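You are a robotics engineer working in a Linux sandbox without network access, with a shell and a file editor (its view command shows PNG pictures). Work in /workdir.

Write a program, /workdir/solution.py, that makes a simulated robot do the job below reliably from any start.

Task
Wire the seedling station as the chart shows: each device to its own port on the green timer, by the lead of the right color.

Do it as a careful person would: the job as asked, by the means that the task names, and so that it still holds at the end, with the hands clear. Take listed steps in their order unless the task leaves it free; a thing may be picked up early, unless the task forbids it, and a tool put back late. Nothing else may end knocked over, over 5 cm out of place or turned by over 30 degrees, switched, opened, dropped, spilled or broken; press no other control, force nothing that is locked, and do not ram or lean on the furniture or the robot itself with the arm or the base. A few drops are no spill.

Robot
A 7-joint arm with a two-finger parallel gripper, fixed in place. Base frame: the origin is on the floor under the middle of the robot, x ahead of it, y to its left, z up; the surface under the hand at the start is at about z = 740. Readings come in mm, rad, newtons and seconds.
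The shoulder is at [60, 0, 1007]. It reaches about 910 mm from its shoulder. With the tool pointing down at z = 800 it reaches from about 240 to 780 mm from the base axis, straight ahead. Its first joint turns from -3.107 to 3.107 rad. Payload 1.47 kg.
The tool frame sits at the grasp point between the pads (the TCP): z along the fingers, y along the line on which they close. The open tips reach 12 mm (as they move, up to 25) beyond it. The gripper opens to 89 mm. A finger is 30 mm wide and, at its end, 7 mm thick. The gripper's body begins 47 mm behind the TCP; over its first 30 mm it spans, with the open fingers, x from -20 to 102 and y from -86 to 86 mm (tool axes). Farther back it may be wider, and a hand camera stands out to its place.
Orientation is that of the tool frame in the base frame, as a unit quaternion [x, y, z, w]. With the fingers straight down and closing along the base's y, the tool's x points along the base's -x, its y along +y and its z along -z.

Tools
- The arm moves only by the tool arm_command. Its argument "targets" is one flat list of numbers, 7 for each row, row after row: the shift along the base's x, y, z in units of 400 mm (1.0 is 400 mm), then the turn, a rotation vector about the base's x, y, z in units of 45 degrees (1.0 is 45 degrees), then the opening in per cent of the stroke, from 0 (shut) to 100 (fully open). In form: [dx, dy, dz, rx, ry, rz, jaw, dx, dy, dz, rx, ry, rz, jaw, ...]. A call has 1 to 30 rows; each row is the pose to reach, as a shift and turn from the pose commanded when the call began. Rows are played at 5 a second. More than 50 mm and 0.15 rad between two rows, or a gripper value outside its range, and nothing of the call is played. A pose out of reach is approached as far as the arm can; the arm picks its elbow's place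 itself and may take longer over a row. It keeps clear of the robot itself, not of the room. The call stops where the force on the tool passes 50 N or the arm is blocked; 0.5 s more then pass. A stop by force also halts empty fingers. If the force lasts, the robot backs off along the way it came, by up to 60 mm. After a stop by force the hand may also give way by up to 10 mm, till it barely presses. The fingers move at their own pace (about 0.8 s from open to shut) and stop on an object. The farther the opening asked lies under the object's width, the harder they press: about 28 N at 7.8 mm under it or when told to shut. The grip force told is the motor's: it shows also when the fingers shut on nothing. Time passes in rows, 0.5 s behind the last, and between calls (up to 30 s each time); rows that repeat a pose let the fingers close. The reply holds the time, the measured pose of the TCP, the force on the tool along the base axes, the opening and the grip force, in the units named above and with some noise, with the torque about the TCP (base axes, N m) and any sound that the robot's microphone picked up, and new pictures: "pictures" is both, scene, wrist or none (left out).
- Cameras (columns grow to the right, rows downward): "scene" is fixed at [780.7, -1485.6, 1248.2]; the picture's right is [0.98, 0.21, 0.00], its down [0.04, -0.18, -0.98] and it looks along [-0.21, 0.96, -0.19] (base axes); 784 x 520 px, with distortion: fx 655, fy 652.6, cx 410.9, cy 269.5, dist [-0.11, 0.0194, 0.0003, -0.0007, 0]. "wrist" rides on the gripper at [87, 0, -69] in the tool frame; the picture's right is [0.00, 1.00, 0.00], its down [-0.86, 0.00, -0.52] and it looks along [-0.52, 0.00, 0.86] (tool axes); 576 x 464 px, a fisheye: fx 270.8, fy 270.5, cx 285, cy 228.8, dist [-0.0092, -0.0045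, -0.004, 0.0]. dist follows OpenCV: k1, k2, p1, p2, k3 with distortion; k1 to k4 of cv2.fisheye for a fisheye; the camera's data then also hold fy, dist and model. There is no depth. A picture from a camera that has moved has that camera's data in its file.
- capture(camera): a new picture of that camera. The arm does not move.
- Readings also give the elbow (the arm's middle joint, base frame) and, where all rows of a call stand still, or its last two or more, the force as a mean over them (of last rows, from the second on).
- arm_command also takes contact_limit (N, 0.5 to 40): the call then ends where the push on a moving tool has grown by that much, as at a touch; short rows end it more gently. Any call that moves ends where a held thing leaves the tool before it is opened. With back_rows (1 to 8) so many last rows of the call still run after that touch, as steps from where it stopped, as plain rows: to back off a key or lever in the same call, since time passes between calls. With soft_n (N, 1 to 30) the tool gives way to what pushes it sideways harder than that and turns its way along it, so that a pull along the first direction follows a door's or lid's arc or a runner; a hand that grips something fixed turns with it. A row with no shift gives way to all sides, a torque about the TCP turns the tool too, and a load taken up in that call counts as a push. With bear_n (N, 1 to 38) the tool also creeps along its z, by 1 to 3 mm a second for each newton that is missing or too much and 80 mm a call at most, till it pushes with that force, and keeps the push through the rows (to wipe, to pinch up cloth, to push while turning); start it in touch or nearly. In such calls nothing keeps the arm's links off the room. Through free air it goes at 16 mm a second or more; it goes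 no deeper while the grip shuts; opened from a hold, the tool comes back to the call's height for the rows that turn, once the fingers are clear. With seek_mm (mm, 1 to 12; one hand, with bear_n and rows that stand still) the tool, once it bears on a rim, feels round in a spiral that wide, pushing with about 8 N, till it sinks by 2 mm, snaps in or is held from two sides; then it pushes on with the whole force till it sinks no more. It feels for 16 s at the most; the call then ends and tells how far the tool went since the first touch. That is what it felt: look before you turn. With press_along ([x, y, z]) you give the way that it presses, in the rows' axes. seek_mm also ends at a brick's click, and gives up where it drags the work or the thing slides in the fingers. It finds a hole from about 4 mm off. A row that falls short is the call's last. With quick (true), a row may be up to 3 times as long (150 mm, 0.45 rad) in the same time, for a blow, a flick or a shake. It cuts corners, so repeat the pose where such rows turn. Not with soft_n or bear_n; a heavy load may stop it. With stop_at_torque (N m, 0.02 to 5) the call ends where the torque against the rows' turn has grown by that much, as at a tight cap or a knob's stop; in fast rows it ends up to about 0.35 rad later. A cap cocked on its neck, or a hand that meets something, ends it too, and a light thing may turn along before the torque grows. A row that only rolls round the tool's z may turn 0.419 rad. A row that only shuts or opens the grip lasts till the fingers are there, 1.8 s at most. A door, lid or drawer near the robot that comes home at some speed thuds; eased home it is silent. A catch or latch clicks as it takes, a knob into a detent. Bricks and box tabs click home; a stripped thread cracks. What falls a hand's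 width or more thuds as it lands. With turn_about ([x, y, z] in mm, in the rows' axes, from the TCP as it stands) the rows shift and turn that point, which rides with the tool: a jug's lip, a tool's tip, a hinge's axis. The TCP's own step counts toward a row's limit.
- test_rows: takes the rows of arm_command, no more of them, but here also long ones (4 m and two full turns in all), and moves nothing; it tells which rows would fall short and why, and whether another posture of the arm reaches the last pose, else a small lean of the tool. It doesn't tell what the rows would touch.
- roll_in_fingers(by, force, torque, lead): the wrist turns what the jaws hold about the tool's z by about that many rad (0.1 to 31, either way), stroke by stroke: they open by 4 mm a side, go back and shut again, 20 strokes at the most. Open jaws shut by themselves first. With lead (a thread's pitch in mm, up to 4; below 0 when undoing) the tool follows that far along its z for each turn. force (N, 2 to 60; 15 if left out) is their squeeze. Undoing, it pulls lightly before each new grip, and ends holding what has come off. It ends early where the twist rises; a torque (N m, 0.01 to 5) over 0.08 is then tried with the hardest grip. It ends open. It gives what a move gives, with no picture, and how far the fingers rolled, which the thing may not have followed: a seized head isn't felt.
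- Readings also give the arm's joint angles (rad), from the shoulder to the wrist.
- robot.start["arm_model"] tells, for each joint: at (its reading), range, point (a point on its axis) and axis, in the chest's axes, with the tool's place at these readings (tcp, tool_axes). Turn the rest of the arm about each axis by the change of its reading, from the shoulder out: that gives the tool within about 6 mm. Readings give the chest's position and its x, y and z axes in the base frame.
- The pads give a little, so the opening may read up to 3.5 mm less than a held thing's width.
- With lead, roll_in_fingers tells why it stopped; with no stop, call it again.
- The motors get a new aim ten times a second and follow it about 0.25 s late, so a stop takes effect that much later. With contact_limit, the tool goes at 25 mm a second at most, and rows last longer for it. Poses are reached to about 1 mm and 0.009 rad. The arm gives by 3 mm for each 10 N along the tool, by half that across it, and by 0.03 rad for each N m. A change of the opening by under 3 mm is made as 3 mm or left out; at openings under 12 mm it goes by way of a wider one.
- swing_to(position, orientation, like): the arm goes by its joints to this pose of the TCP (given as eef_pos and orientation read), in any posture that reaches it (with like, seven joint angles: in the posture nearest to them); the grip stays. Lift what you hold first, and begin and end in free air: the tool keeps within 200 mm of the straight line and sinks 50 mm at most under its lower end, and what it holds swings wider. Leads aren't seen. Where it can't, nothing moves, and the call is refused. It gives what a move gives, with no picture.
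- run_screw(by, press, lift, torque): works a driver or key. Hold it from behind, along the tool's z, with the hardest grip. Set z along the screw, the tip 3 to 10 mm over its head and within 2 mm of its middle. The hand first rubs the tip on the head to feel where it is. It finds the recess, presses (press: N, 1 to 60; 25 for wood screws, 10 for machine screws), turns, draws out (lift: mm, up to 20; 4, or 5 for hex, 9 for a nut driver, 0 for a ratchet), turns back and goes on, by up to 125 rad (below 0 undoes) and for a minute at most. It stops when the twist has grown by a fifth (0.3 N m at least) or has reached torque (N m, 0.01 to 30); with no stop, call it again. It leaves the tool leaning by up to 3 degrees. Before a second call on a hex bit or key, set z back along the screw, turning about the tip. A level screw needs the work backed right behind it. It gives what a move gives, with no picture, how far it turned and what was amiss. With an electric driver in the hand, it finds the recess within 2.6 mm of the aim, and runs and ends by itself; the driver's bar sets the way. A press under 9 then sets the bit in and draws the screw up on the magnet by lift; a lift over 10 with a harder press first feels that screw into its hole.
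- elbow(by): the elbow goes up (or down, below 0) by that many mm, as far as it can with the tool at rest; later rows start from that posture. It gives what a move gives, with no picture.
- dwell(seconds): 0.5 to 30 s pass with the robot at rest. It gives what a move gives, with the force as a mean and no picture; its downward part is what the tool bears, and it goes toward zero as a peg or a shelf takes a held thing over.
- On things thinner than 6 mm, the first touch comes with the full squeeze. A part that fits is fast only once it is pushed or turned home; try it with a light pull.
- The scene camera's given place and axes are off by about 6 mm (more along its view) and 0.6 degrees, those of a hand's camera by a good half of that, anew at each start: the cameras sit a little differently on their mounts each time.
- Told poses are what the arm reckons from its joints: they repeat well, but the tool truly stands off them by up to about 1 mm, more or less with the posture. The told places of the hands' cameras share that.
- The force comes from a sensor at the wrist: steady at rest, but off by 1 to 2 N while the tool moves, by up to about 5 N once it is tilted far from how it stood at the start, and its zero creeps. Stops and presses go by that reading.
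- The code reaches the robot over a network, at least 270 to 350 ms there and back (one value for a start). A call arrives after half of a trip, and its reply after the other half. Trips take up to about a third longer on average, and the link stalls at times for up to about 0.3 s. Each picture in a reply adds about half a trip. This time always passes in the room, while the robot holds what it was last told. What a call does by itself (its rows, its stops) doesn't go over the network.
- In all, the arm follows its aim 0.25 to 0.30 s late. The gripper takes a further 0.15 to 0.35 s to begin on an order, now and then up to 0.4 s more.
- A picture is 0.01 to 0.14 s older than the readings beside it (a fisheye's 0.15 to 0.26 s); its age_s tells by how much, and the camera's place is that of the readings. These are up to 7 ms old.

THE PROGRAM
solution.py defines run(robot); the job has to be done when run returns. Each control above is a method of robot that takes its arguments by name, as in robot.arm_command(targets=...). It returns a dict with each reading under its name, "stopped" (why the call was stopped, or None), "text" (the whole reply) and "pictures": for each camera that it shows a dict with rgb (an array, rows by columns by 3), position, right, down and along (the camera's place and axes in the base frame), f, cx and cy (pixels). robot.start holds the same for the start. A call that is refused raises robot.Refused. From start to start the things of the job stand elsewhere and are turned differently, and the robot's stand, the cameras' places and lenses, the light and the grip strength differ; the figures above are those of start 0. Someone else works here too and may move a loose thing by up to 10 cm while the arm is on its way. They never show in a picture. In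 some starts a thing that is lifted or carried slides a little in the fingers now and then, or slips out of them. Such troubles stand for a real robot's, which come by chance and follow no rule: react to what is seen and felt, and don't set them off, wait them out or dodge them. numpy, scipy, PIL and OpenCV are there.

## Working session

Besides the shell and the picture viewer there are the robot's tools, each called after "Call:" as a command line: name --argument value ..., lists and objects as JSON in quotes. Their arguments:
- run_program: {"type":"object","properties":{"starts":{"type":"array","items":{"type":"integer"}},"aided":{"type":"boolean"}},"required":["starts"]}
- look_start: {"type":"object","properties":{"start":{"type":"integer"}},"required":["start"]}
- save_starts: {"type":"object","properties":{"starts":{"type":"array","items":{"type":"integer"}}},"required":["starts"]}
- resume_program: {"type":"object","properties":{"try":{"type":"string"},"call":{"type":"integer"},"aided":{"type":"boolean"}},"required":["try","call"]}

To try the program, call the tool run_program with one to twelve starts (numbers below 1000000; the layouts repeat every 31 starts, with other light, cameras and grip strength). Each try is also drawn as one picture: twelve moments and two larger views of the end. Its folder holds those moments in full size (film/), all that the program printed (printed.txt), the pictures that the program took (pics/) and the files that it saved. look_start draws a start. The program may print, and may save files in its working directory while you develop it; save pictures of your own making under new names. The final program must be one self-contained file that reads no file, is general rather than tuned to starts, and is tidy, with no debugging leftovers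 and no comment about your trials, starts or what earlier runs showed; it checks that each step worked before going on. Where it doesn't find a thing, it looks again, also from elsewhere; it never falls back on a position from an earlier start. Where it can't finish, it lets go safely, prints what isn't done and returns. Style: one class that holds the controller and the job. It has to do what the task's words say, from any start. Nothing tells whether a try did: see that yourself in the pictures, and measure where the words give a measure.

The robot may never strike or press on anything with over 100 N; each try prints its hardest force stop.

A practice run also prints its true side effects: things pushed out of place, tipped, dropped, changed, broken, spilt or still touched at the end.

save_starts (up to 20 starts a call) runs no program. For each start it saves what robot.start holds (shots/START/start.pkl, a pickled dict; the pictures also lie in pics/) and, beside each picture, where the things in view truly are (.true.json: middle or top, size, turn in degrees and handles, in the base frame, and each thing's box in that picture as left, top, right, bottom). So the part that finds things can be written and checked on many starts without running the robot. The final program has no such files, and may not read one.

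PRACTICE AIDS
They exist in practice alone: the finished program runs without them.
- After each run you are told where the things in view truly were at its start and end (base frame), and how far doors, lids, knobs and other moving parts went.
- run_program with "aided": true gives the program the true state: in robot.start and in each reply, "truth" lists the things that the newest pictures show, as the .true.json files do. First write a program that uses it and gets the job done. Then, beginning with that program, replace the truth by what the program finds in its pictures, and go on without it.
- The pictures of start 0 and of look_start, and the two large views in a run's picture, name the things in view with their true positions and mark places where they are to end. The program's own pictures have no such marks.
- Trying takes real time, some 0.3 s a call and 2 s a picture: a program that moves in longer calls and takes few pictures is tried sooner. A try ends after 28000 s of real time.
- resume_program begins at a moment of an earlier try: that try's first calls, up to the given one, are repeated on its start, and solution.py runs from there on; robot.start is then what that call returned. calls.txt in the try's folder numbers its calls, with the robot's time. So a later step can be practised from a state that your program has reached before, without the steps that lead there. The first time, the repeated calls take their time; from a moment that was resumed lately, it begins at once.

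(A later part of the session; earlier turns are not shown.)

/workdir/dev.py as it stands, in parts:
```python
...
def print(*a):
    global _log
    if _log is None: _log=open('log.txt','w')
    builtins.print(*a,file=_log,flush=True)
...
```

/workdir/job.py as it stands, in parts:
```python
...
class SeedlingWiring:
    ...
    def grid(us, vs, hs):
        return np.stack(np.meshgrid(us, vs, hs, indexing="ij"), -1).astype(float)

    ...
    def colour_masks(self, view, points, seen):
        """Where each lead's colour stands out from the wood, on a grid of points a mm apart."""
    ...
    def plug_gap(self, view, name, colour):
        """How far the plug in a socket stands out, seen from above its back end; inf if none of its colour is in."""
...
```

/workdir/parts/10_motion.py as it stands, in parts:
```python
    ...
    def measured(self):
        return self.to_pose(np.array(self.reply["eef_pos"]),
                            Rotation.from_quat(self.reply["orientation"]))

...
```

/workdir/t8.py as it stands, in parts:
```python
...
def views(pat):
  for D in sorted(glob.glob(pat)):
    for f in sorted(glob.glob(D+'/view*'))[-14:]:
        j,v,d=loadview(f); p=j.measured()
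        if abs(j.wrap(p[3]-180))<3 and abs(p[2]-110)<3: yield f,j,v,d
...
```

```bash
cd /workdir && cat parts/30_station.py parts/40_leads.py
```

```text
    # ------------------------------------------------------------------ the station

    def guess_station(self, shot):
        """Fits the colours of the row of boxes to a picture: (score, [x, y, yaw])."""
        view = self.view(shot, station=np.zeros(3))
        image = cv2.GaussianBlur(view.rgb.astype(np.float32), (0, 0), 1.0) + 6
        r, g, b = np.log(image).transpose(2, 0, 1)
        light, above = image.mean(2), self.above
        wood = above(r - b, 0.35, 0.08) * above(r - g, 0.05, 0.04) * above(light, 45, 8)
        green = above(g - r, 0.18, 0.05) * above(g - b, 0.1, 0.05)
        blue = above(b - r, 0.45, 0.1) * above(b - g, 0.1, 0.05)
        white = above(0.4, abs(r - b), 0.06) * above(0.18, abs(r - g), 0.04) * above(light, 85, 10)
        dark = above(65, light, 8) * above(light, 10, 2) * (1 - green) * (1 - blue)
        across = np.linspace(-100, 100, 9)
        parts = [(green, 3.0, self.grid([6, 40, 74], across, [114])),
                 (green, 1.0, self.grid([0], across, [8, 40])),
                 (blue, 1.5, self.grid([6, 40, 74], [-183, -157, -131], [75])),
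                 (white, 1.5, self.grid([6, 35, 74], [183, 157, 131], [75])),
                 (dark, 1.0, self.grid([6, 30, 54], [210, 236, 262], [75])),
                 (dark, 0.5, self.grid([5, 25], [-210, -236, -262], [75])),
                 (wood, 2.0, self.grid([-12, -80], np.linspace(-260, 260, 12), [0]))]

        def scores(guesses):
            x, y, yaw = guesses.T[:, :, None]
            cos, sin = np.cos(np.radians(yaw)), np.sin(np.radians(yaw))
            total = 0.0
            for mask, weight, points in parts:
                u, v, h = points.reshape(-1, 3).T
                placed = np.stack([x + cos * u - sin * v, y + sin * u + cos * v, 0 * x + h], -1)
                total = total + weight * self.sample(view, mask, placed).mean(1)
            return total

        rays = self.rays(view, 6.0 * np.argwhere(green[::6, ::6] > 0.6)[:, ::-1])
        rays = rays[rays[:, 2] < -0.1]
        seeds = (view.eye + rays * (114 - view.eye[2]) / rays[:, 2:])[:, :2]
        seeds = 25 * np.unique(np.round(seeds[np.hypot(*seeds.T) < 900] / 25), axis=0)
        if not len(seeds):
            return 0.0, np.zeros(3)
        guesses = np.array([[*(seed - 40 * self.heading(yaw)), yaw] for seed in seeds
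                            for yaw in self.direction(seed) + np.arange(-50, 51, 6)])
        steps = self.grid(*[np.arange(-2, 3)] * 3).reshape(-1, 3) * [1, 1, 0.23]
        results = []
        for guess in guesses[np.argsort(-scores(guesses))[:5]]:
            for size in (12, 6, 3, 1.5):
                near = scores(guess + size * steps)
                guess = guess + size * steps[near.argmax()]
            results.append((near.max(), guess))
        return max(results, key=lambda result: result[0])

    def find_sockets(self, view, names, span):
        """The pixels of those sockets that show as rings within span mm of their places."""
        pitch, size = 0.4, 15
        y, x = np.mgrid[-size:size + 1, -size:size + 1] * pitch
        radius = np.hypot(x, y)
        disc = radius < 6
        shapes = [disc, x, y] + [np.exp(-0.5 * ((radius - r) / 0.6) ** 2) for r in np.arange(0, 6.1, 0.75)]
        basis = np.linalg.qr(np.array([(shape * disc).ravel() for shape in shapes]).T)[0]
        kernels = basis.T.reshape(-1, *disc.shape).astype(np.float32)
        grey = view.rgb.astype(np.float32).mean(2)
        ticks = np.arange(-span - 6, span + 6.1, pitch)
        found = {}
        for name in names:
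            points = self.grid([0], self.SOCKETS[name] + ticks, self.SOCKET_HEIGHT + ticks)[0]
            patch = self.sample(view, grey, points)
            patch -= patch.mean()
            energy = [cv2.filter2D(patch, -1, kernel) ** 2 for kernel in kernels]
            total = cv2.filter2D(patch * patch, -1, disc.astype(np.float32)) - sum(energy[:3])
            roundness = (sum(energy[3:]) / (total + 2.0 * disc.sum()))[size:-size, size:-size]
            peak = np.array(np.unravel_index(roundness.argmax(), roundness.shape))
            if roundness.max() > 0.7 and peak.min() > 0 and peak.max() < len(roundness) - 1:
                near = roundness[peak[0] - 1:peak[0] + 2, peak[1] - 1:peak[1] + 2]
                shift = [(a - c) / (2 * (a - 2 * b + c)) for a, b, c in (near[:, 1], near[1])]
                point = points[tuple(peak + size)] + np.r_[0, shift] * pitch
                found[name] = self.project(view, point)
        return found

    def socket_place(self, name):
        return np.array([0.0, self.SOCKETS[name], self.SOCKET_HEIGHT])

    def fit_station(self, sightings):
        """Fits the station's place and the camera's mount to (shot, sockets) pairs.

        Returns how many sockets then lie where they were seen.
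        """
        guess = self.station.copy()

        def misses(x):
            return np.vstack([
                self.project(self.view(shot, x[:3], x[3:]), np.array([*map(self.socket_place, found)]))
                - np.array([*found.values()]) for shot, found in sightings if found])

        def residuals(x):
            return np.r_[misses(x).ravel() / 0.5, (x[:3] - guess) / [30, 30, 5], x[3:6] / 0.005, x[6:] / [3, 3, 6]]

        x = np.r_[self.station, self.mount]
        for loss in ("soft_l1", "cauchy"):
            x = least_squares(residuals, x, loss=loss, f_scale=2.0, x_scale="jac").x
        self.station, self.mount = x[:3], x[3:]
        return int((np.linalg.norm(misses(x), axis=1) < 1.5).sum())

    def find_station(self):
        """Finds the station by its colours, then measures it by its sockets."""
        score, guess = self.guess_station(self.robot.start["pictures"]["wrist"])
        for bearing in (20, -25, 60, -60):
            if score > 6.0:
                break
            pose = np.r_[self.SHOULDER[:2] + 330 * self.heading(bearing), 340, bearing + 15, 0, 0]
            self.move(self.wound(pose))
            score, guess = self.guess_station(self.look().shot)
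        if score <= 6.0:
            return False
        self.station = guess
        for _ in range(3):
            side = 1 if self.aim()[3] - self.bearing(self.aim()) > 180 else -1
            overview = self.look(self.pulled_in([-100, side * 60, 170, -side * 10, 5, 0]))
            score, guess = self.guess_station(overview.shot)
            if score > 6.0:
                self.station = guess
            sightings = []
            for v, h, yaw, span in ((30, 95, -15, 14), (170, 80, -5, 6), (-40, 85, -35, 5), (-170, 80, 20, 5)):
                view = self.look(self.pulled_in([-90, side * v, h, side * yaw, 10, 0]))
                sightings.append((view.shot, self.find_sockets(view, self.SOCKETS, span)))
                if len(sightings[0][1]) < 3:
                    break
                matched = self.fit_station(sightings)
            else:
                if matched >= 12:
                    return True
        return False

    # ------------------------------------------------------------------ seeing the leads

    @staticmethod
    def behind(eye, points, boxes):
        """Which points are hidden from the eye by one of the boxes."""
        way = (points - eye)[..., None, :] + 1e-9
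        low, high = (boxes[:, 0::2] - eye) / way, (boxes[:, 1::2] - eye) / way
        enter, leave = np.minimum(low, high).max(-1), np.maximum(low, high).min(-1)
        return ((enter < leave) & (leave > 0) & (enter < 1)).any(-1)

    def in_sight(self, view, points):
        """Which points show well in the picture that was just taken."""
        pose = self.measured()
        turn = self.tool_turn(pose).as_matrix()
        eye, local = ((p - pose[:3]) @ turn + [0, 0, self.GRIP_DEPTH] for p in (view.eye, points))
        fingers = self.hand_solids(self.reply["opening"])[1]
        pixels, way = self.project(view, points), points - view.eye
        distance = np.linalg.norm(way, axis=-1)
        return ((pixels > 2).all(-1) & (pixels < np.array(view.rgb.shape[1::-1]) - 3).all(-1)
                & (way @ view.axes[2] > 0.48 * distance) & (distance < np.minimum(480, -2.2 * way[..., 2]))
                & ~self.behind(eye, local, fingers)
                & ~self.behind(view.eye, points, self.solids()))

    def colour_masks(self, view, points, seen):
        """Where each lead's colour stands out from the wood, on a grid of points a mm apart."""
        rgb = cv2.GaussianBlur(self.sample(view, view.rgb, points).astype(np.float32), (0, 0), 0.7)
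        r, g, b = np.log(rgb + 8).transpose(2, 0, 1)
        tones = np.dstack([r - g, g - b, g - 4.0])
        tones[~seen] = np.median(tones[seen], axis=0) if seen.any() else 0
        wood = cv2.medianBlur(np.clip(128.5 + 80 * tones[::3, ::3], 0, 255).astype(np.uint8), 25)
        wood = (cv2.resize(wood.astype(np.float32), seen.shape[::-1]) - 128) / 80
        redder, yellower, lighter = (tones - wood).transpose(2, 0, 1)
        bluer, above = -redder - yellower, self.above
        chart = (points[..., 0] > self.CHART_ZONE[0, 0]) & (points[..., 1] < self.CHART_ZONE[0, 3])
        masks = {"red": above(redder, 0.33, 0.05),
                 "blue": above(bluer, 0.6, 0.08) * above(-lighter - redder, 0.25, 0.05) * above(b - r, -0.2, 0.05),
                 "yellow": above(yellower, 0.26, 0.035) * above(lighter, -0.45, 0.05),
                 "white": (above(bluer, 0.24, 0.035) * above(lighter - yellower, 0.25, 0.06)
                           * above(lighter + redder, -0.2, 0.05) * ~chart)}
        return {colour: mask * seen for colour, mask in masks.items()}

    def map_table(self, view):
        """The table from above, a pixel to the mm: what is seen, and where each lead's colour is."""
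        u0, u1, v0, v1 = self.BENCH
        points = self.grid(np.arange(u0, u1), np.arange(v0, v1), [self.CORD_RADIUS])[:, :, 0]
        seen = cv2.resize(self.in_sight(view, points[1::3, 1::3]).astype(np.uint8),
                          points.shape[1::-1], interpolation=cv2.INTER_NEAREST) > 0
        colours = self.colour_masks(view, points, seen)
        disc = cv2.getStructuringElement(cv2.MORPH_ELLIPSE, (13, 13))
        thick = [cv2.morphologyEx(mask, cv2.MORPH_OPEN, disc) for mask in colours.values()]
        return SimpleNamespace(eye=view.eye, seen=seen, points=points[..., :2], colours=colours,
                               taken=np.max([*colours.values()], axis=0), thick=np.max(thick, axis=0))

    def plug_gap(self, view, name, colour):
        """How far the plug in a socket stands out, seen from above its back end; inf if none of its colour is in."""
        us, vs = np.arange(-100.0, -7), np.arange(-60.0, 61)
        points = self.grid(us, self.SOCKETS[name] + vs, [self.SOCKET_HEIGHT])[:, :, 0]
        mask = self.colour_masks(view, points, np.ones(points.shape[:2], bool))[colour]
        if mask[(us > -28) & (us < -14)][:, abs(vs) < 8].mean() < 0.7:
            return np.inf
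        steps = [ndimage.gaussian_filter1d(mask[:, abs(vs - side) < 2].mean(1), 1.5, order=1) for side in (-6, 6)]
        edge = np.maximum(np.minimum(*steps), 1e-6) ** 4 * (us > -46) * (us < -26)
        return -32 - np.average(us, weights=edge)

    def outline(self, eye, plug, points):
        """How far points of the table's map lie outside a plug (u, v, yaw) as the eye sees it."""
        along = self.heading(plug[2])
        axes = np.array([along, [-along[1], along[0]]])
        local, local_eye = (points - plug[:2]) @ axes.T, axes @ (eye[:2] - plug[:2])
        distance = np.inf
        for back, front, half, heights in self.PLUG_SHAPE:
            for height in heights:
                share = (height - self.CORD_RADIUS) / (eye[2] - self.CORD_RADIUS)
                x, y = np.moveaxis(local + share * (local_eye - local), -1, 0)
                distance = np.minimum(distance, np.maximum(np.maximum(back - x, x - front), abs(y) - half))
        return distance

    def on_map(self, layer, points):
        """A layer of the table's map at some points."""
        cells = np.moveaxis(points - self.BENCH[::2], -1, 0)
        return ndimage.map_coordinates(layer, cells, order=1, output=float)

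    def tail(self, table, colour, plug):
        """How surely a cord leaves the back of a plug: 0 for none, 0.5 where that is hidden."""
        along = self.heading(plug[2])
        back, side = np.meshgrid(np.arange(20.0, 46, 2), np.linspace(-1, 1, 9))
        points = plug[:2] - back[..., None] * along + (side * (back - 12) / 5)[..., None] * [-along[1], along[0]]
        points = points + (points - table.eye[:2]) * 4 / table.eye[2]
        hidden = 1 - self.on_map(table.seen, points)
        return (self.on_map(table.colours[colour], points) + 0.5 * hidden).max(0).mean()

    def fit_plug(self, table, colour, cell):
        """Fits a plug's outline to the colour round a cell of the map."""
        window = tuple(slice(max(0, i - 42), i + 43, 2) for i in cell)
        mask, seen, points = table.colours[colour][window], table.seen[window], table.points[window]
        middle = table.points[tuple(cell)]
        middle = middle + (table.eye[:2] - middle) * 6 / table.eye[2]

        def match(plug):
            distance = self.outline(table.eye, plug, points) - np.clip(plug[3], -0.5, 2.5)
            inside, near = self.above(-distance, 0, 0.4), self.above(-distance, -6, 0.5)
            common = (inside * mask).sum()
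            return common / ((inside * (0.5 + 0.5 * seen)).sum() + (near * mask).sum() - common)

        def merit(plug):
            return match(plug) + 0.3 * self.tail(table, colour, plug)

        starts = [np.r_[middle + shift * self.heading(yaw), yaw, 1.0]
                  for yaw in range(0, 360, 15) for shift in (-5, 0, 5)]
        starts.sort(key=merit, reverse=True)
        other_way = next(start for start in starts if abs(self.wrap(start[2] - starts[0][2])) > 120)
        steps = np.vstack([np.zeros(4), np.diag([2, 2, 7, 0.7])])
        fits = [minimize(lambda plug: -match(plug), start, method="Nelder-Mead",
                         options={"initial_simplex": start + steps, "xatol": 0.2, "fatol": 0.002}).x
                for start in (starts[0], other_way)]
        second, best = sorted(fits, key=merit)
        return SimpleNamespace(colour=colour, place=best[:3], match=match(best), sure=merit(best) - merit(second),
                               tail=self.tail(table, colour, best), fresh=True)

    def find_plugs(self, table, colour):
        """The loose plugs of a colour, the best match first."""
        fill = cv2.GaussianBlur(table.colours[colour].astype(np.float32), (0, 0), 6)
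        cells = np.argwhere((fill > 0.5) & (fill == ndimage.maximum_filter(fill, 17)))
        cells = sorted(cells, key=lambda cell: -fill[tuple(cell)])[:6]
        plugs = [self.fit_plug(table, colour, cell) for cell in cells]
        return self.distinct(plug for plug in plugs if plug.match > 0.58 and plug.tail > 0.35)

    @staticmethod
    def distinct(plugs):
        kept = []
        for plug in sorted(plugs, key=lambda plug: -plug.match):
            if all(np.hypot(*(plug.place - other.place)[:2]) > 17 for other in kept):
                kept.append(plug)
        return kept

    def find_cord(self, table, colour):
        """Straight bits of a lead's cord, as (u, v, yaw)."""
        points = table.points[table.colours[colour] > 0.6]
        bits = []
        for seed in points[np.unique(points // 14, axis=0, return_index=True)[1]]:
            near = points[np.linalg.norm(points - seed, axis=1) < 16]
            if len(near) > 50:
                spread, axes = np.linalg.eigh(np.cov(near.T))
                if spread[0] < 9 and spread[1] > 55:
                    bits.append(np.r_[near.mean(0), self.direction(axes[:, 1])])
        return np.reshape(bits, (-1, 3))

    def survey(self, pose, colour, jaw):
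        """Maps the table from a pose, and brings what is known of the cords and of a lead's plugs up to date."""
        table = self.map_table(self.look(pose, jaw=jaw))
        for name, mask in table.colours.items():
            cells, counts = np.unique(table.points[mask > 0.6] // 7, axis=0, return_counts=True)
            old = self.cords[name]
            self.cords[name] = np.vstack([old[self.on_map(table.seen, old) < 0.5], 7 * cells[counts > 8] + 3.5])
        around = 18 * self.grid([-1, 0, 1], [-1, 0, 1], [0]).reshape(-1, 3)[:, :2]
        unseen = [SimpleNamespace(**{**vars(plug), "fresh": False}) for plug in self.plugs
                  if self.on_map(table.seen, plug.place[:2] + around).min() < 0.5]
        self.plugs = self.distinct(self.find_plugs(table, colour) + unseen)[:self.loose_ends(colour)]
        if self.plugs:
            self.last_seen[colour] = self.plugs[0].place[:2]
        return table

    def lead_length(self, colour):
        port, device = self.CHART[colour]
        return abs(self.SOCKETS[port] - self.SOCKETS[device]) + 270

    def loose_ends(self, colour):
        return 2 - list(self.seated.values()).count(colour)

    def tails(self, colour):
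        """Where a lead's cord leaves its seated plugs."""
        return [np.array([-42.0, self.SOCKETS[name]]) for name in self.seated if self.seated[name] == colour]

    def along_cord(self, colour, starts, ends):
        """The lengths of cord from some points of a lead to others; gaps count threefold."""
        nodes = np.vstack([starts, ends, self.cords[colour]])
        steps = cdist(nodes, nodes) + 1e-6
        lengths = dijkstra(np.where(steps < 16, steps, 3 * steps - 32), indices=range(len(starts)))
        return lengths[:, len(starts):len(starts) + len(ends)]

    def hidden_plug(self, colour):
        """A guess at a plug that doesn't show: just beyond the far end of its cord."""
        points = self.cords[colour]
        points = points[(cdist(points, points) < 25).sum(1) > 3]
        if len(points) < 10:
            return None
        starts = [plug.place[:2] for plug in self.plugs] + self.tails(colour)
        lengths = self.along_cord(colour, starts or [points[points[:, 0].argmin()]], points)
        end = points[lengths.min(0).argmax()]
        yaw = self.direction(end - points[np.linalg.norm(points - end, axis=1) < 45].mean(0))
        return SimpleNamespace(colour=colour, place=np.r_[end + 25 * self.heading(yaw), yaw], match=0.0, fresh=False)
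```

```bash
cd /workdir && cat parts/50_grips.py parts/60_handling.py
```

```text
    # ------------------------------------------------------------------ choosing a grip

    def tip_height(self, pose, jaw):
        """The grip point's height when, turned as in a pose, the finger tips touch the table."""
        slope = abs(self.tool_turn(pose).as_matrix()[2])
        return slope @ [15, jaw / 2 + 7, self.TIP_DEPTH - self.GRIP_DEPTH]

    def grip_pose(self, point, turn, jaw, lift):
        """The pose of a grip with the tips that far off the table, and the hand's room on the way to it."""
        pose = np.r_[point, 0, turn]
        pose[2] = self.tip_height(pose, jaw) + lift
        way = (pose, self.backed(pose, self.HOVER / 2), self.backed(pose, self.HOVER))
        room = np.inf if all(map(self.in_reach, way[::2])) else 0.0
        for step in way:
            room = room and min(room, self.clearance(step, jaw))
        return pose, room

    def direct_pose(self, place, jaw=28.0, lift=1.2):
        """The best way to hold a plug (u, v, yaw) for plugging it in, as (cost, pose), or None."""
        point = place[:2] - self.SETBACK * self.heading(place[2])
        for tilt in (self.TILT, self.TILT + 5, self.TILT - 5):
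            pose, room = self.grip_pose(point, (place[2], tilt, 0), jaw, lift)
            if room > 5:
                return abs(tilt - self.TILT) / 10 + 10 / room, pose
        return None

    def footprint(self, point, yaw, jaw):
        """Points of the table, a mm apart, over which the fingers land and shut."""
        along = self.heading(yaw)
        local = self.grid(np.arange(-16, 17), np.arange(-jaw / 2 - 7.5, jaw / 2 + 8), [0]).reshape(-1, 3)[:, :2]
        return point + local @ [along, [-along[1], along[0]]]

    def clutter(self, table, plug, point, yaw, jaw):
        """What else lies under the fingers at a plug, in sq. mm: flat on the table, and as high as the plug."""
        points = self.footprint(point, yaw, jaw)
        distance = self.outline(table.eye, plug.place, points)
        taken, thick = (self.on_map(layer, points) > 0.6 for layer in (table.taken, table.thick))
        across = self.on_map(table.taken - table.colours[plug.colour], points) > 0.8
        return (taken & (distance > 3.5)).sum(), (thick & (distance > 3.5)).sum() + (across & (distance < -3)).sum()

    def new_grip(self, kind, plug, pose, jaw, cost, leash=0.0):
        """A grip, whose cost includes the way to it and its earlier failures."""
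        change = self.backed(self.wound(pose), self.HOVER) - self.aim()
        way = np.hypot(*change[:2]) + 0.5 * abs(change[3:]).sum()
        cost += min(way / 20, 1.2 + way / 600)
        for failed, weight in self.failures:
            if (failed.kind == kind and np.hypot(*(pose - failed.pose)[:2]) < (30 if kind == "cord" else 10)
                    and abs(self.wrap(2 * (pose - failed.pose)[3])) < 40):
                cost += weight
        return SimpleNamespace(kind=kind, plug=plug, pose=pose, jaw=jaw, cost=cost, leash=leash, way=None)

    def direct_grips(self, table, plug):
        """Grips from which a plug can go straight into a socket. The tips stay above cords that lie by it."""
        point = plug.place[:2] - self.SETBACK * self.heading(plug.place[2])
        for jaw in (32.0, 26.0, 21.0) if plug.match > 0.62 else ():
            flat, high = self.clutter(table, plug, point, plug.place[2], jaw)
            found = high < 15 and self.direct_pose(plug.place, jaw, 1.2 if flat < 8 else 4.8)
            if found:
                cost = found[0] + (32 - jaw) / 12 + 0.8 * (flat >= 8) + 5 * (0.85 - plug.match)
                yield self.new_grip("direct", plug, found[1], jaw, cost)

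    def plug_grips(self, table, plug, thorough):
        """Grips that serve only to move a plug: by one end, askew, or leaning away from the station."""
        leans = sorted((abs(tilt) / 30 + abs(roll) / 10, tilt, roll)
                       for tilt, roll in product(range(-24, 25, 6), repeat=2))
        holds = [(0, 0), (0, -25), (0, 25), (0, -50), (0, 50), (-18, 0), (18, 0)]
        for (shift, skew), back in product(holds, (0, 180)) if plug.match > 0.6 else ():
            point = plug.place[:2] + shift * self.heading(plug.place[2])
            yaw, jaw = plug.place[2] + skew + back, 26.0 + abs(skew) / 2
            flat, high = self.clutter(table, plug, point, yaw, jaw)
            for cost, tilt, roll in leans if high < (60 if thorough else 15) else ():
                if abs(roll) + abs(skew) / 4 + 12 * (flat >= 8) > 25:
                    continue
                pose, room = self.grip_pose(point, (yaw, tilt, roll), jaw, 0.8 if flat < 8 else 4.5)
                if room > (3 if thorough else 6):
                    cost += 4 + abs(skew) / 25 + abs(shift) / 15 + high / 20 + (flat >= 8) + 12 / room
                    yield self.new_grip("plug", plug, pose, jaw, cost)
                    break

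    def cord_grips(self, table, plugs, thorough):
        """Grips on a cord, by which its plugs can be drawn into the open."""
        colour = plugs[0].colour
        bits = self.find_cord(table, colour)
        leashes = self.along_cord(colour, [plug.place[:2] for plug in plugs], bits[:, :2])
        for bit, index, leash in zip(bits, leashes.argmin(0), leashes.min(0)):
            aloft = any(np.hypot(*(bit[:2] - tail)) < 70 for tail in self.tails(colour))
            if aloft or not 50 < leash < self.lead_length(colour) - 120:
                continue
            for skew, lean in product((0, -35, 35), (0, 10, 20)):
                jaw = 22.0 + abs(skew) / 2.5
                points = self.footprint(bit[:2], bit[2] + skew, jaw)
                beside = abs((points - bit[:2]) @ self.heading(bit[2] + 90)) > 7
                clutter = (self.on_map(table.taken, points[beside]) > 0.6).sum()
                options = []
                for back, tilt in product((0, 180), {lean, -lean}) if clutter < (150 if thorough else 12) else ():
                    pose, room = self.grip_pose(bit[:2], (bit[2] + skew + back, tilt, 0), jaw, 0.0)
                    if room > 6:
                        cost = 6 + abs(leash - 70) / 100 + abs(skew) / 30 + lean / 10 + 12 / room + clutter / 30
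                        options.append(self.new_grip("cord", plugs[index], pose, jaw, cost, leash))
                yield from options
                if options:
                    break

    def choose_grip(self, table, colour, thorough):
        """The best grip on a lead, with the way to move it unless it serves to plug it in; or None."""
        plugs = list(self.plugs)
        guess = len(plugs) < self.loose_ends(colour) and self.hidden_plug(colour)
        if guess and (thorough or (guess.place[0] > 30 and abs(guess.place[1]) < 325)):
            plugs.append(guess)
        grips = [grip for plug in plugs for grip in self.direct_grips(table, plug)]
        stuck = [plug for plug in plugs if not any(grip.plug is plug and grip.cost < 6 for grip in grips)]
        helps = [grip for plug in stuck for grip in self.plug_grips(table, plug, thorough)]
        # A plug that only its cord can draw out of a corner comes first, while that cord lies in the open.
        cornered = [plug for plug in stuck if not self.direct_pose(plug.place)
                    and not any(grip.plug is plug for grip in helps)]
        for grip in grips:
            grip.cost += 2.5 * any(abs(plug.place[1]) < abs(grip.plug.place[1]) for plug in plugs)
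            grip.cost += max(0, 16 - 4 * self.drags) * any(plug is not grip.plug for plug in cornered)
        if stuck and min([grip.cost for grip in grips], default=np.inf) > 8.5:
            helps += self.cord_grips(table, plugs, thorough)
            for plug, kind in product(stuck, ("plug", "cord")):
                alike = [grip for grip in helps if grip.plug is plug and grip.kind == kind]
                if alike:
                    grip = min(alike, key=lambda grip: grip.cost)
                    cost, grip.way = self.plan_drag(grip, [other for other in plugs if other is not plug])
                    grip.cost += cost
                    grips += [grip] if grip.way else []
        return min(grips, key=lambda grip: grip.cost, default=None)

    def trail(self, start, goals, place, leash):
        """Where a plug (u, v, yaw) ends that trails behind the hand, and how much it rubs along the station."""
        places, rubs = np.tile(place[:2], (len(goals), 1)), np.zeros(len(goals))
        for share in np.linspace(0, 1, 21)[1:]:
            cord = places - (start[:2] + share * (goals - start[:2])) + 1e-6
            places = places - cord * np.maximum(0, 1 - leash / np.linalg.norm(cord, axis=1))[:, None]
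            rubs += np.maximum(0, 20 - self.distance_to(self.SOLIDS, np.c_[places, np.full(len(places), 5)]))
        if leash:
            return np.c_[places, self.direction(places - goals)], rubs
        yaw = place[2] + self.wrap(2 * (start[3] - place[2])) / 2
        return np.c_[places, np.full(len(places), yaw)], rubs

    def plan_drag(self, grip, others):
        """How to move a grip so that its plug, and the lead's other one, lie in the open: (cost, way)."""
        start, place, colour = self.wound(grip.pose), grip.plug.place, grip.plug.colour
        goals = self.grid(np.arange(-200, 130, 25), np.arange(-550, 551, 25), [0]).reshape(-1, 3)[:, :2]
        lengths = np.linalg.norm(goals - start[:2], axis=1)
        keep = (lengths > 30) & (lengths < 300)
        for tail in self.tails(colour):
            slack = max(np.hypot(*(start[:2] - tail)) + 20, self.lead_length(colour) - grip.leash - 130)
            keep &= np.linalg.norm(goals - tail, axis=1) < slack
        goals, lengths = goals[keep], lengths[keep]

        span = place[:2] - start[:2]
        ends, rubs = self.trail(start, goals, place, min(grip.leash, 1.1 * np.hypot(*span)))
        turns = self.wrap(ends[:, 2] - self.direction(span)) * (grip.leash > 0)
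        cords = np.vstack([(1e4, 0), *(self.cords[other] for other in self.CHART if other != colour)])
        own = np.vstack([(1e4, 0), self.cords[colour]])
        costs = (lengths / 200 + rubs / 60 + abs(turns) / 90
                 + np.maximum(0, 30 - cdist(ends[:, :2], cords).min(1)) / 12
                 + np.maximum(0, 25 - cdist(ends[:, :2], own).min(1)) / 12 * (grip.leash == 0)
                 + np.maximum(0, 25 - cdist((goals + start[:2]) / 2, cords).min(1)) / 30
                 + np.maximum(0, 45 - np.linalg.norm(ends[:, :2] - place[:2], axis=1)) / 10
                 + np.maximum(0, self.BENCH[0] + 75 - ends[:, 0]) / 8
                 + np.maximum(0, abs(ends[:, 1]) - 520) / 8)
        outcomes = [ends]
        for other in others:
            # A lead is stiff: held near its bend, it moves as a whole, and its plugs close up.
            whole = grip.leash > 0.2 * self.lead_length(colour)
            reach = 1.05 * np.hypot(*(other.place[:2] - start[:2]))
            outcomes.append(self.trail(start, goals, other.place, reach)[0] if whole
                            else np.tile(other.place, (len(goals), 1)))
            gaps = np.linalg.norm((outcomes[-1] - ends)[:, :2], axis=1)
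            across = self.heading((self.direction(span) if grip.leash else place[2]) + 90)
            toward = (goals - start[:2]) @ across * np.sign((other.place - place)[:2] @ across)
            costs += np.maximum(0, (30 if whole else 55) - gaps) / 6 + np.maximum(0, toward) / 50

        @lru_cache(maxsize=None)
        def is_cornered(*cell):
            return not self.direct_pose(np.multiply(cell, (8, 8, 12)))

        best = (np.inf, None)
        lifted = self.backed(start, max(0.0, self.DRAG_HEIGHT - start[2]))
        errors = np.array([(0, 0, 0), (20, 0, 15), (20, 0, -15), (0, 20, 0), (0, -20, 0)])
        for i in np.argsort(costs):
            if costs[i] >= best[0]:
                break
            goal = self.within_stops(np.r_[goals[i], lifted[2], start[3] + turns[i], start[4], 0], 0)
            cost = costs[i] + sum(weight * is_cornered(*np.round(end / (8, 8, 12)))
                                  for weight, outcome in zip((1.2, 0.6), outcomes) for end in outcome[i] + errors)
            halfway = np.r_[(lifted[:4] + goal[:4]) / 2, lifted[4:]]
            way = [lifted, halfway, goal, self.shifted(goal, dh=8 - goal[2])]
            if cost < best[0] and self.room_along(way, 32.0) > min(6, self.clearance(lifted, 32.0) - 1):
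                best = (cost, way[:3])
        return best

    # ------------------------------------------------------------------ handling

    def holds(self, kind):
        """Whether the opening fits a kind of grip. A direct grip may be on a plug's sides or on its edges."""
        widths = {"direct": [(14.0, 17.5), (21.3, 23.3)], "plug": [(6.0, 30.0)], "cord": [(0.6, 10.0)]}[kind]
        return any(low < self.reply["opening"] < high for low, high in widths)

    def lookouts(self, colour):
        """Poses from which the table is searched, the nearest to a lead's last place first."""
        hint = self.last_seen.get(colour, [0, 400 * np.sign(self.SOCKETS[self.CHART[colour][0]])])
        spots = [(0, 420, 190), (0, -420, 190), (-60, 180, 170), (-60, -180, 170), (110, 450, 210), (110, -450, 210)]
        spots.sort(key=lambda spot: np.hypot(*np.subtract(spot[:2], hint)) + 3 * max(spot[0], 0))
        for u, v, h in spots:
            bearing, now = self.bearing((u, v)), self.aim()
            side = 1 if now[3] - self.bearing(now) < 180 else -1
            yield self.pulled_in([u, v, h, bearing + side * (20 if side * v < 0 or abs(v) < 300 else 8), 0, 0])

    def find_grip(self, colour):
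        """Looks for a lead, then again from just above the best grip on it; None if there is none."""
        self.plugs, self.cords[colour] = [], np.zeros((0, 2))
        for thorough in (False, True):
            for lookout in self.lookouts(colour):
                self.straighten_arm()
                grip = self.choose_grip(self.survey(lookout, colour, self.STROKE), colour, thorough)
                for _ in range(5):
                    if not grip:
                        break
                    table = self.survey(self.backed(grip.pose, self.HOVER), colour, grip.jaw)
                    earlier, grip = grip, self.choose_grip(table, colour, thorough)
                    if grip and self.is_ready(grip):
                        return grip
                    self.failures.append((earlier, 1.5))
        return None

    def is_ready(self, grip):
        """Whether the hand stands right above a grip that it has just seen well."""
        change = self.backed(self.wound(grip.pose, slack=14), self.HOVER) - self.aim()
        seen = grip.kind == "cord" or (grip.plug.fresh and (grip.plug.sure > 0.08 or grip.kind == "plug"))
        return seen and np.hypot(*change[:2]) < 25 and abs(change[3:]).sum() < 30

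    def lower(self, pose):
        """Eases the fingers down to a pose, or to just over what they touch; tells how far above it they are."""
        if not self.move(pose, step=4, contact_limit=3.5):
            self.move(self.shifted(self.aim(), dh=0.8))
        return self.measured()[2] - pose[2]

    def take(self, grip):
        """Lowers the fingers round a plug or a cord and shuts them; tells whether they hold it."""
        pose = self.wound(grip.pose, slack=14)
        self.raise_elbow()
        if not self.move(self.backed(pose, self.HOVER - 10), self.backed(pose, 26), jaw=grip.jaw, rest=1):
            return False
        if grip.kind == "cord":
            landed = self.lower(self.shifted(pose, dh=-3)) < 6.5
        else:
            landed = self.lower(pose) + pose[2] < self.tip_height(pose, grip.jaw) + 8
        if landed:
            self.move(jaw=0, rest=3)
        return landed and self.holds(grip.kind)

    def let_go(self, jaw=30.0):
        """Opens the fingers and draws them up, high enough for any loop of cord to slip off them."""
        if self.jaw < jaw:
            self.move(jaw=jaw, rest=2)
        low = self.aim()
        clear = self.pulled_in(self.backed(low, self.HOVER))
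        tops = [self.within_stops(self.pulled_in(np.r_[self.backed(low, height - low[2])[:4], 0, 0]), 15)
                for height in (240, 160) if height > clear[2]]
        way = [clear, *[top for top in tops if self.room_along([clear, top], jaw) > 5][:1]]
        for opening in (self.jaw, 10.0, 45.0):
            self.move(*way, jaw=opening, step=15, contact_limit=4)
            if "force" not in (self.reply["stopped"] or ""):
                break
            self.move(clear, self.backed(low, 30), step=15, contact_limit=10)

    def haul(self, way, limit):
        """Takes what is held along a way; tells whether it got there. If the cord catches, it gives it slack."""
        passed = [self.aim()]
        for pose in way:
            self.raise_elbow()
            if not self.move(pose, step=25, contact_limit=limit):
                back = next((p for p in passed[::-1] if np.linalg.norm((p - self.aim())[:3]) > 40), passed[0])
                share = min(1.0, 50 / (np.linalg.norm((back - self.aim())[:3]) + 1e-6))
                self.move(self.aim() + share * (back - self.aim()), step=15)
                return False
            passed.append(pose)
        return True

    def set_down(self):
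        """Lowers what the fingers hold onto the table, right below."""
        pose = self.aim()
        pose[2] = self.tip_height(pose, 30.0) + 1.5
        if self.reply["opening"] > 0.6 and self.room_along([self.aim(), pose], 30.0) > 2:
            self.move(pose, step=8, contact_limit=3.5)

    def lay_aside(self, colour, tilt):
        """Lays the held plug, which is level at that tilt, on a bare spot of the table, and keeps hold of it."""
        self.move(self.within_stops(np.r_[self.aim()[:4], tilt, 0], 0), contact_limit=6)
        self.survey(None, colour, 0)
        plug = SimpleNamespace(place=self.aim()[[0, 1, 3]], colour=colour)
        way = self.plan_drag(SimpleNamespace(pose=self.aim(), plug=plug, leash=0.0), [])[1]
        arrived = bool(way) and self.haul(way, 6)
        self.set_down()
        return arrived

    def grip_anew(self):
        """Lets the plug in the fingers settle flat on the table, and grips it again."""
        pose, jaw = self.aim(), self.reply["opening"] + 5
        pose[2] = self.tip_height(pose, jaw) + 1.2
        self.move(jaw=jaw, rest=2)
        landed = self.lower(pose) < 6
        self.move(jaw=0, rest=3)
        return landed and self.holds("direct")

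    def push_home(self, home):
        """Pushes the held plug straight in till it clicks; tells whether it did."""
        zero = self.force()
        self.move(self.shifted(home, du=-14), self.shifted(home, du=-3), step=3, contact_limit=3.5)
        clicked = "snap" in self.reply["text"]
        self.move(rest=2)
        for _ in range(16):
            force, now = self.force() - zero, self.measured()
            if clicked or -force[0] > 40 or now[0] > home[0] + 5:
                break
            step = np.r_[2.5, 0.35 * force[1], 0.6 + 0.35 * force[2], 0.8 * (home - now)[3:]]
            arrived = self.move(self.aim() + step, rest=2, pressing=True)
            clicked = "snap" in self.reply["text"]
            if not arrived:
                break
        self.move(np.r_[self.measured()[:3], home[3:]], step=8, rest=2)
        return clicked

    def home_pose(self, name, tilt, drop=0.0):
        """The hand's pose with a plug home in a socket, whose axis lies that far under the grip point.

        The hand rolls about the plug where the last joint would else go the long way round and wind the cord up.
        """
        yaw = 360.0 * round(self.aim()[3] / 360)
        for roll in np.arange(0.0, 31.0, 2) * (-1 if yaw else 1):
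            cos, sin = drop * self.heading(roll)
            pose = np.array([-15 - self.SETBACK, self.SOCKETS[name] - sin, self.SOCKET_HEIGHT + cos, yaw, tilt, roll])
            if self.within_stops(pose, 5)[3] == yaw:
                break
        return pose

    def carry(self, front):
        """Carries the held plug to a pose before a socket, higher each time that its lead catches."""
        for heights in ((70, 110, 170), (170,), (250,)):
            if self.haul(self.route(front, heights, by_lane=True), 7) or not self.holds("direct"):
                return self.holds("direct")
        return False

    def insert(self, name, colour, tilt, drop):
        """Plugs in the plug that is held before a socket, and lets it go; tells whether it went home.

        One that jams may lie askew in the fingers, so the hand then tries other tilts.
        """
        for extra in (0, 8, -8, 15):
            home = self.home_pose(name, tilt + extra, drop - 0.26 * extra)
            if extra and self.clearance(self.shifted(home, du=-6), self.PLUG_WIDTH) < 1:
                continue
            self.move(self.shifted(home, du=-20), step=8, rest=3, picture=True)
            self.view()
            if not self.holds("direct"):
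                break
            if self.push_home(home):
                self.seated[name] = colour
                self.let_go(self.reply["opening"] + 11)
                return True
            self.move(self.shifted(self.aim(), du=-16), step=5, contact_limit=30)
        self.move(self.shifted(self.aim(), du=-20), step=8, contact_limit=10)
        return False

    def plug_in(self, colour):
        """Takes the plug just gripped to the nearer of its free sockets and plugs it in, or lays it down."""
        free = [name for name in self.CHART[colour] if name not in self.seated]
        name = min(free, key=lambda name: abs(self.SOCKETS[name] - self.aim()[1]))
        for last_try in (False, True):
            held = self.measured()
            tilt, drop = held[4], held[2] - max(self.PLUG_WIDTH, self.reply["opening"]) / 2
            arrived = self.carry(self.shifted(self.home_pose(name, tilt, drop), du=-26))
            if arrived and self.insert(name, colour, tilt, drop):
                return True
            self.last_seen[colour] = self.aim()[:2]
            if not (self.holds("plug") and self.lay_aside(colour, tilt) and arrived and not last_try
                    and self.grip_anew()):
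                break
        self.let_go()
        return False

    def reseat(self, name, colour, gap):
        """Takes a plug that hangs loose in its socket, draws it out and plugs it in anew."""
        pose = self.shifted(self.home_pose(name, self.TILT), du=-gap)
        if self.travel(self.backed(pose, self.HOVER), jaw=30.0) and self.lower(self.wound(pose)) < 3:
            self.move(jaw=0, rest=3)
        if self.jaw == 0 and self.holds("direct"):
            self.move(self.shifted(self.aim(), du=-15), step=3, contact_limit=40)
            if self.insert(name, colour, self.TILT, 0.0):
                return
            self.lay_aside(colour, self.TILT)
        self.let_go()
```

```bash
cd /workdir && cat parts/70_job.py parts/99_tail.py; cat build.sh; cat dev.py; cat devsol.py; cat an.sh; cat t8.py
```

```text
    # ------------------------------------------------------------------ the job

    def wire(self, colour):
        """Plugs in the loose ends of a lead."""
        self.failures, self.drags = [], 0
        for _ in range(10):
            grip = self.loose_ends(colour) and self.find_grip(colour)
            if not grip:
                break
            if not self.take(grip):
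                self.failures.append((grip, 4.0))
                self.let_go(grip.jaw)
            elif grip.kind == "direct":
                self.plug_in(colour)
            else:
                self.drags += 1
                self.failures.append((grip, 1.5 if self.haul(grip.way, 6) else 4.0))
                self.set_down()
                self.let_go()

    def inspect(self):
        """Looks down on each plug that was put in. Forgets those that are gone, and reseats the loose ones."""
        gaps = dict.fromkeys(self.seated, np.inf)
        self.straighten_arm()
        for v in (130, -130, *(self.SOCKETS[name] + 30 for name in self.seated)):
            names = [name for name in gaps if gaps[name] > 2.5 and abs(self.SOCKETS[name] - v) < 110]
            if names:
                view = self.look(self.pulled_in([-118, v, 110, 180, 0, 0]), jaw=30.0)
                for name in names:
                    gaps[name] = min(gaps[name], self.plug_gap(view, name, self.seated[name]))
        faults = {name: self.seated.pop(name) for name in gaps if gaps[name] > 2.5}
        for name, colour in faults.items():
            self.last_seen[colour] = np.array([self.LANE, self.SOCKETS[name]])
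            if gaps[name] < np.inf:
                self.reseat(name, colour, gaps[name])
        print(np.round([*gaps.values()], 1))
        return not faults

    def work(self):
        if not self.find_station():
            print("Not done: the station was not found.")
            return
        for _ in range(3):
            for colour in self.CHART:
                self.wire(colour)
            if self.inspect() and len(self.seated) == len(self.SOCKETS):
                break
        self.travel(self.pulled_in(np.r_[self.LANE, self.aim()[1], 260, self.aim()[3], 0, 0]))
        for colour, ends in self.CHART.items():
            for name in ends:
                if name not in self.seated:
                    print(f"Not done: the {colour} lead is not plugged into the {name} socket.")

def run(robot):
    SeedlingWiring(robot).work()
cd /workdir; cat parts/*.py > job.py
import pickle, time, builtins, numpy as np
_log=None
def print(*a):
    global _log
    if _log is None: _log=open('log.txt','w')
    builtins.print(*a,file=_log,flush=True)
class Spy:
    """Logs each call of the robot."""
    def __init__(s,robot):
        s._r=robot; s.start=robot.start; s.Refused=robot.Refused; s.n=0; s.log=[]
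    def __getattr__(s,name):
        f=getattr(s._r,name)
        def g(**k):
            o=f(**k); s.n+=1
            extra=[l for l in o['text'].split('\n') if not l.startswith(('chest','elbow','joints allow','t:','eef_pos','orientation','force','mean force','torque','opening','finger_force','joint angles'))]
            job=getattr(s,'job',None)
            if 'eef_pos' in o and job is not None:
                from scipy.spatial.transform import Rotation
                m=job.to_pose(np.array(o['eef_pos']),Rotation.from_quat(o['orientation'])); m[3]=job.wrap(m[3])
                F=job.station_frame()[1].inv().apply(o.get('mean force',o['force']))
                if o.get('pictures') and o.get('truth'):
                    org,fr=job.station_frame()
                    extra.append('TRUE '+' '.join(f"{t['name'][0]}{np.round(fr.inv().apply(np.array(t['centre'])-org)).astype(int).tolist()}/{job.wrap(t['yaw']+90-job.station[2]):.0f}/{t.get('tilt')}".replace(' ','') for t in o['truth'] if t['name'].endswith('plug')))
                print(f"  #{s.n} {name[:4]} t={o['t']} at={m.round(1).tolist()} F={F.round(1).tolist()} w={o['opening']} q137={o['joint angles'][0]:.1f},{o['joint angles'][2]:.1f},{o['joint angles'][6]:.1f}",'PIC' if o.get('pictures') else '',' | '.join(x[:250] for x in extra))
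            else: print(f'  #{s.n} {name}',o['text'][:300])
            return o
        return g
def instrument(cls):
    import sys; sys.modules[cls.__module__].print=print
    class Dev(cls):
        def __init__(s,robot):
            spy=Spy(robot); super().__init__(spy); spy.job=s; s._seen=set(); s._keep=[]
        def view(s,shot=None,station=None,mount=None):
            v=super().view(shot,station,mount)
            if station is None and id(v.shot) not in s._seen:
                s._seen.add(id(v.shot)); s._keep.append(v.shot)
                d=dict(shot=v.shot,station=s.station.copy(),mount=s.mount.copy(),jaw=s.jaw,truth=s.reply.get('truth'),seated=dict(s.seated),pose=s.measured(),reply={k:x for k,x in s.reply.items() if k!='pictures'})
                pickle.dump(d,open(f'view_{s.robot.n:03d}.pkl','wb'))
            return v
        def choose_grip(s,table,colour,*a,**k):
            t=time.process_time(); g=super().choose_grip(table,colour,*a,**k)
            print('GRIP',colour,'->',g and (colour,g.kind,g.pose.round(1).tolist(),g.jaw,'cost %.1f'%g.cost,'plug',g.plug.place.round(1).tolist(),'m%.2f s%.2f'%(g.plug.match,getattr(g.plug,'sure',0)))+((round(g.leash),'to',g.way[-1][[0,1,3]].round().tolist()) if g.way else ()),'cpu %.1f'%(time.process_time()-t),[p.place.round().tolist()+[round(float(p.match),2)] for p in s.plugs]); return g
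    def wrap(name):
        f=getattr(cls,name)
        def g(s,*a,**k):
            print('>>',name); r=f(s,*a,**k); print('<<',name,r if isinstance(r,(bool,np.bool_,str,list,dict)) else ''); return r
        setattr(Dev,name,g)
    for n in ('find_station','take','plug_in','push_home','lay_aside','grip_anew','set_down','inspect','reseat','insert'):
        if hasattr(cls,n): wrap(n)
    return Dev
import sys; sys.path.insert(0,'/workdir')
import job, dev
def run(robot):
    dev.instrument(job.SeedlingWiring)(robot).work()
# anomalies only
for d in "$@"; do python br.py $d | grep -v -E "^#[0-9]+ x[1-4] \([a-z]+,direct,[^ ]* s[0-9.]+\)  plug_in=True$|^$|^#[0-9]+ x[1-4] \([a-z,]+\[[^ ]* s[^ ]*\) $" | cut -c1-${W:-260} | sed 's/runs\///' | awk '/^==/{printf "\n%s ",$2; next} /^\[.*inspect=True/{sub(/^\[[^]]*\]/,""); printf "%s",$0; next} {printf "\n  %s",$0}'; echo -n " moves=$(python br.py $d | grep -c ',to,')"; done; echo
import glob,numpy as np,cv2,sys
from sv import loadview
from scipy.spatial.transform import Rotation
def views(pat):
  for D in sorted(glob.glob(pat)):
    for f in sorted(glob.glob(D+'/view*'))[-14:]:
        j,v,d=loadview(f); p=j.measured()
        if abs(j.wrap(p[3]-180))<3 and abs(p[2]-110)<3: yield f,j,v,d
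if __name__=='__main__':
  rows={}
  for f,j,v,d in views('runs/014*'):
    for name,col in j.seated.items():
        if abs(j.SOCKETS[name]-j.measured()[1])<110 and abs(abs(j.measured()[1])-130)<3:
            pts=j.grid(np.arange(5,-60,-.6),j.SOCKETS[name]+np.arange(20,-20,-.6),[40])[:,:,0]
            im=j.sample(v,v.rgb,pts)[:,:,::-1].copy(); im[60,::4]=(0,255,0)
            rows.setdefault(f.split('/')[1],{}).setdefault(name,im)
  ims=[np.hstack([r[n] for n in j.SOCKETS]) for r in rows.values()]
  print(list(rows)); cv2.imwrite('v/a.jpg',np.vstack([np.hstack(ims[i:i+3]) for i in range(0,12,3)]))
```

```bash
cd /workdir && cat sv.py br.py && cat > t9.py <<'EOF'
import numpy as np,cv2,sys
from t8 import views
rows=[]
for f,j,v,d in views('runs/014*'):
    pv=j.measured()[1]
    out=[]
    for name,col in j.seated.items():
        if abs(j.SOCKETS[name]-pv)<110:
            us, vs = np.arange(-100.0, -7), np.arange(-60.0, 61)
            points = j.grid(us, j.SOCKETS[name] + vs, [40.])[:, :, 0]
            mask = j.colour_masks(v, points, np.ones(points.shape[:2], bool))[col]
            pres=mask[(us > -28) & (us < -14)][:, abs(vs) < 8].mean()
            out.append(f"{name[-5:]}:{pres:.2f}/{j.plug_gap(v,name,col):.1f}")
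    if abs(abs(pv)-130)<3: print(f.split('/')[1][4:],round(pv),' '.join(out))
EOF
python t9.py
```

```text
import pickle,glob,sys,numpy as np,cv2,job
from types import SimpleNamespace
def loadview(f):
    d=pickle.load(open(f,'rb'))
    j=job.SeedlingWiring(SimpleNamespace(start=d['reply']))
    j.station,j.mount,j.jaw,j.seated=d['station'],d['mount'],d['jaw'],d['seated']
    j.reply=dict(d['reply'],pictures={'wrist':d['shot']})
    return j,j.view(),d
if __name__=='__main__':
    ims=[]
    for D in sorted(glob.glob('runs/00[78]*')):
        fs=sorted(glob.glob(D+'/view*'))
        for f in (fs[-4],fs[-2]):
            j,v,d=loadview(f)
            s=np.sign(v.eye[1]); vs=np.arange(640,180,-1.6) if s>0 else np.arange(-180,-640,-1.6)
            im=j.sample(v,v.rgb,j.grid(np.arange(290,-240,-1.6),vs,[8])[:,:,0])[:,:,::-1].copy()
            cv2.putText(im,D.split('start')[1],(3,18),0,.6,(0,255,255),1); ims.append(im)
    cv2.imwrite('v/a.jpg',np.vstack([np.hstack(ims[i:i+8]) for i in range(0,32,8)]))
import sys,re
for d in sys.argv[1:]:
    print('==',d); L=open(d+'/log.txt').read().split('\n'); last='';g='';ng=0;ctx=[];on=False;line=''
    for l in L:
        if l.startswith('<< find_station'): on=True; continue
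        if not on: continue
        if l.startswith('  #'):
            last=l.split()[0]
            m=re.search(r'at=(\[.*?\]) F=(\[.*?\]) w=(\S+)',l)
            short=lambda: re.sub(r'\.\d+','',f'{m[1]} F{m[2]}').replace(' ','')+' w'+m[3] if m else ''
            if 'elbo' in l[:14]: continue
            top=ctx[-1] if ctx else ''
            if 'changed by as much' in l and top in('take','set_down','push_home'): continue
            if 'stopped' in l or 'out of reach' in l or ('heard' in l and 'heard: snap' not in l):
                txt=re.sub(r'.*q137=\S+','',l); txt=re.sub(r'TRUE.*','',txt)
                txt=re.sub(r'out of reach, approached as far as the arm can: row \d+ \(row \d+:','OOR',txt).replace('the arm would meet the robot','MAST').split('; short')[0]
                txt=txt.replace('the force on the tool changed by as much as was asked','touch').split('; the commanded')[0]
                line+=f' [{last} {top} {short()} {txt.strip()[:90]}]'
        elif l.startswith('GRIP'):
            ng+=1; g=re.sub(r"\.\d+(?=[,\]])",'',l.split('->')[1].split('cpu')[0]).replace("'",'').replace(', ',',').replace('cost ','c').replace(',plug,[','p[')
        elif l.startswith('DRAG'): line+=' '+re.sub(r'\.\d+','',l.split('cpu')[0]).replace(', ',',')
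        elif l.startswith('>>'):
            n=l.split()[1]
            if not ctx and n=='take':
                print(line); line=f'{last} x{ng}{g}'; ng=0
            ctx.append(n)
        elif l.startswith('<<'):
            n=ctx.pop(); r=' '.join(l.split()[2:])
            if n!='set_down' and not(n in('take','push_home','draw_out','insert') and r=='True'): line+=f' {n}={r}'
        elif l.strip(): line+='\n'+l[:300]
    print(line, f'(+{ng} looks, {last})')
start1 130  lamp:1.00/0.4  LAMP:0.89/1.9 t mat:1.00/2.0 r FAN:0.74/0.6
start1 -130  HEAT:1.00/0.8 probe:0.99/0.8 PROBE:1.00/1.5 fan:0.55/inf
start1 -127  HEAT:1.00/1.2 probe:1.00/1.1 PROBE:1.00/1.7 fan:0.50/inf
start10 131  lamp:0.94/-0.1  LAMP:0.98/1.0 t mat:1.00/0.5 r FAN:0.99/0.6
start10 -131  HEAT:1.00/0.4 probe:0.97/0.2 PROBE:0.99/0.7 fan:0.58/inf
start10 -127  HEAT:1.00/0.6 probe:1.00/0.3 PROBE:1.00/0.0 fan:0.54/inf
start14 131  lamp:0.96/-0.3  LAMP:0.98/1.5 t mat:1.00/1.6 r FAN:0.98/0.3
start14 -131  HEAT:0.98/0.8 probe:0.86/0.5 PROBE:0.98/0.9 fan:0.67/inf
start14 -128  HEAT:1.00/0.3 probe:0.92/0.6 PROBE:0.95/0.2 fan:0.62/inf
start17 -128  HEAT:0.89/-0.9 probe:0.79/4.0 PROBE:1.00/-0.7 fan:0.79/-1.6
start17 130  LAMP:0.92/0.6 t mat:1.00/-2.4 r FAN:1.00/1.1  lamp:0.86/11.5
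start17 -131  HEAT:0.93/-0.1 probe:0.77/4.0 PROBE:1.00/-0.8 fan:0.84/-2.0
start19 129  lamp:0.98/0.2  LAMP:0.95/0.8 t mat:1.00/1.8 r FAN:0.98/0.5
start19 -130  HEAT:0.98/-0.1 probe:0.94/0.1 PROBE:1.00/-0.6 fan:0.30/inf
start19 -128  HEAT:1.00/-1.1 probe:0.97/0.4 PROBE:1.00/-0.5 fan:0.24/inf
start25 130  lamp:1.00/-0.6  LAMP:0.95/1.0 t mat:1.00/0.8 r FAN:0.87/-0.7
start25 -131  HEAT:1.00/0.1 probe:1.00/-0.5 PROBE:1.00/0.7 fan:0.62/inf
start26 130  lamp:0.99/1.4  LAMP:0.99/2.3 t mat:1.00/1.5 r FAN:1.00/1.0
start26 -131  HEAT:1.00/0.9 probe:0.90/0.5 PROBE:1.00/0.5 fan:0.68/inf
start29 130  lamp:0.98/0.1  LAMP:0.99/1.1 t mat:1.00/1.3 r FAN:0.94/0.3
start29 -130  HEAT:1.00/-0.2 probe:1.00/-0.5 PROBE:1.00/2.2 fan:0.49/inf
start29 -127  HEAT:1.00/0.1 probe:1.00/-0.6 PROBE:0.98/1.5 fan:0.52/inf
start3 131  lamp:0.96/0.4  LAMP:0.97/-0.7 t mat:1.00/0.3 r FAN:0.89/0.5
start3 -131  HEAT:1.00/0.2 probe:0.99/-0.9 PROBE:1.00/0.3 fan:0.53/inf
start3 -127  HEAT:1.00/-0.3 probe:1.00/-0.5 PROBE:1.00/1.4 fan:0.50/inf
start4 130  lamp:0.90/0.2  LAMP:0.89/0.7 t mat:1.00/0.9 r FAN:1.00/0.3
start4 -130  HEAT:0.94/3.0 probe:0.82/1.0 PROBE:0.97/1.4 fan:0.53/inf
start4 -128  HEAT:0.93/2.6 probe:0.81/-0.7 PROBE:1.00/0.2 fan:0.47/inf
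start5 130  lamp:1.00/-1.3  LAMP:0.99/1.0 t mat:1.00/0.9 r FAN:0.91/-0.5
start5 -130  HEAT:0.97/0.2 probe:0.89/0.7 PROBE:1.00/0.5 fan:0.71/-0.6
start6 130  lamp:1.00/-0.5  LAMP:0.97/-0.9 t mat:1.00/-0.8 r FAN:0.99/-1.1
start6 -130  HEAT:1.00/-1.5 probe:0.95/-1.2 PROBE:0.99/-2.1 fan:0.54/inf
```

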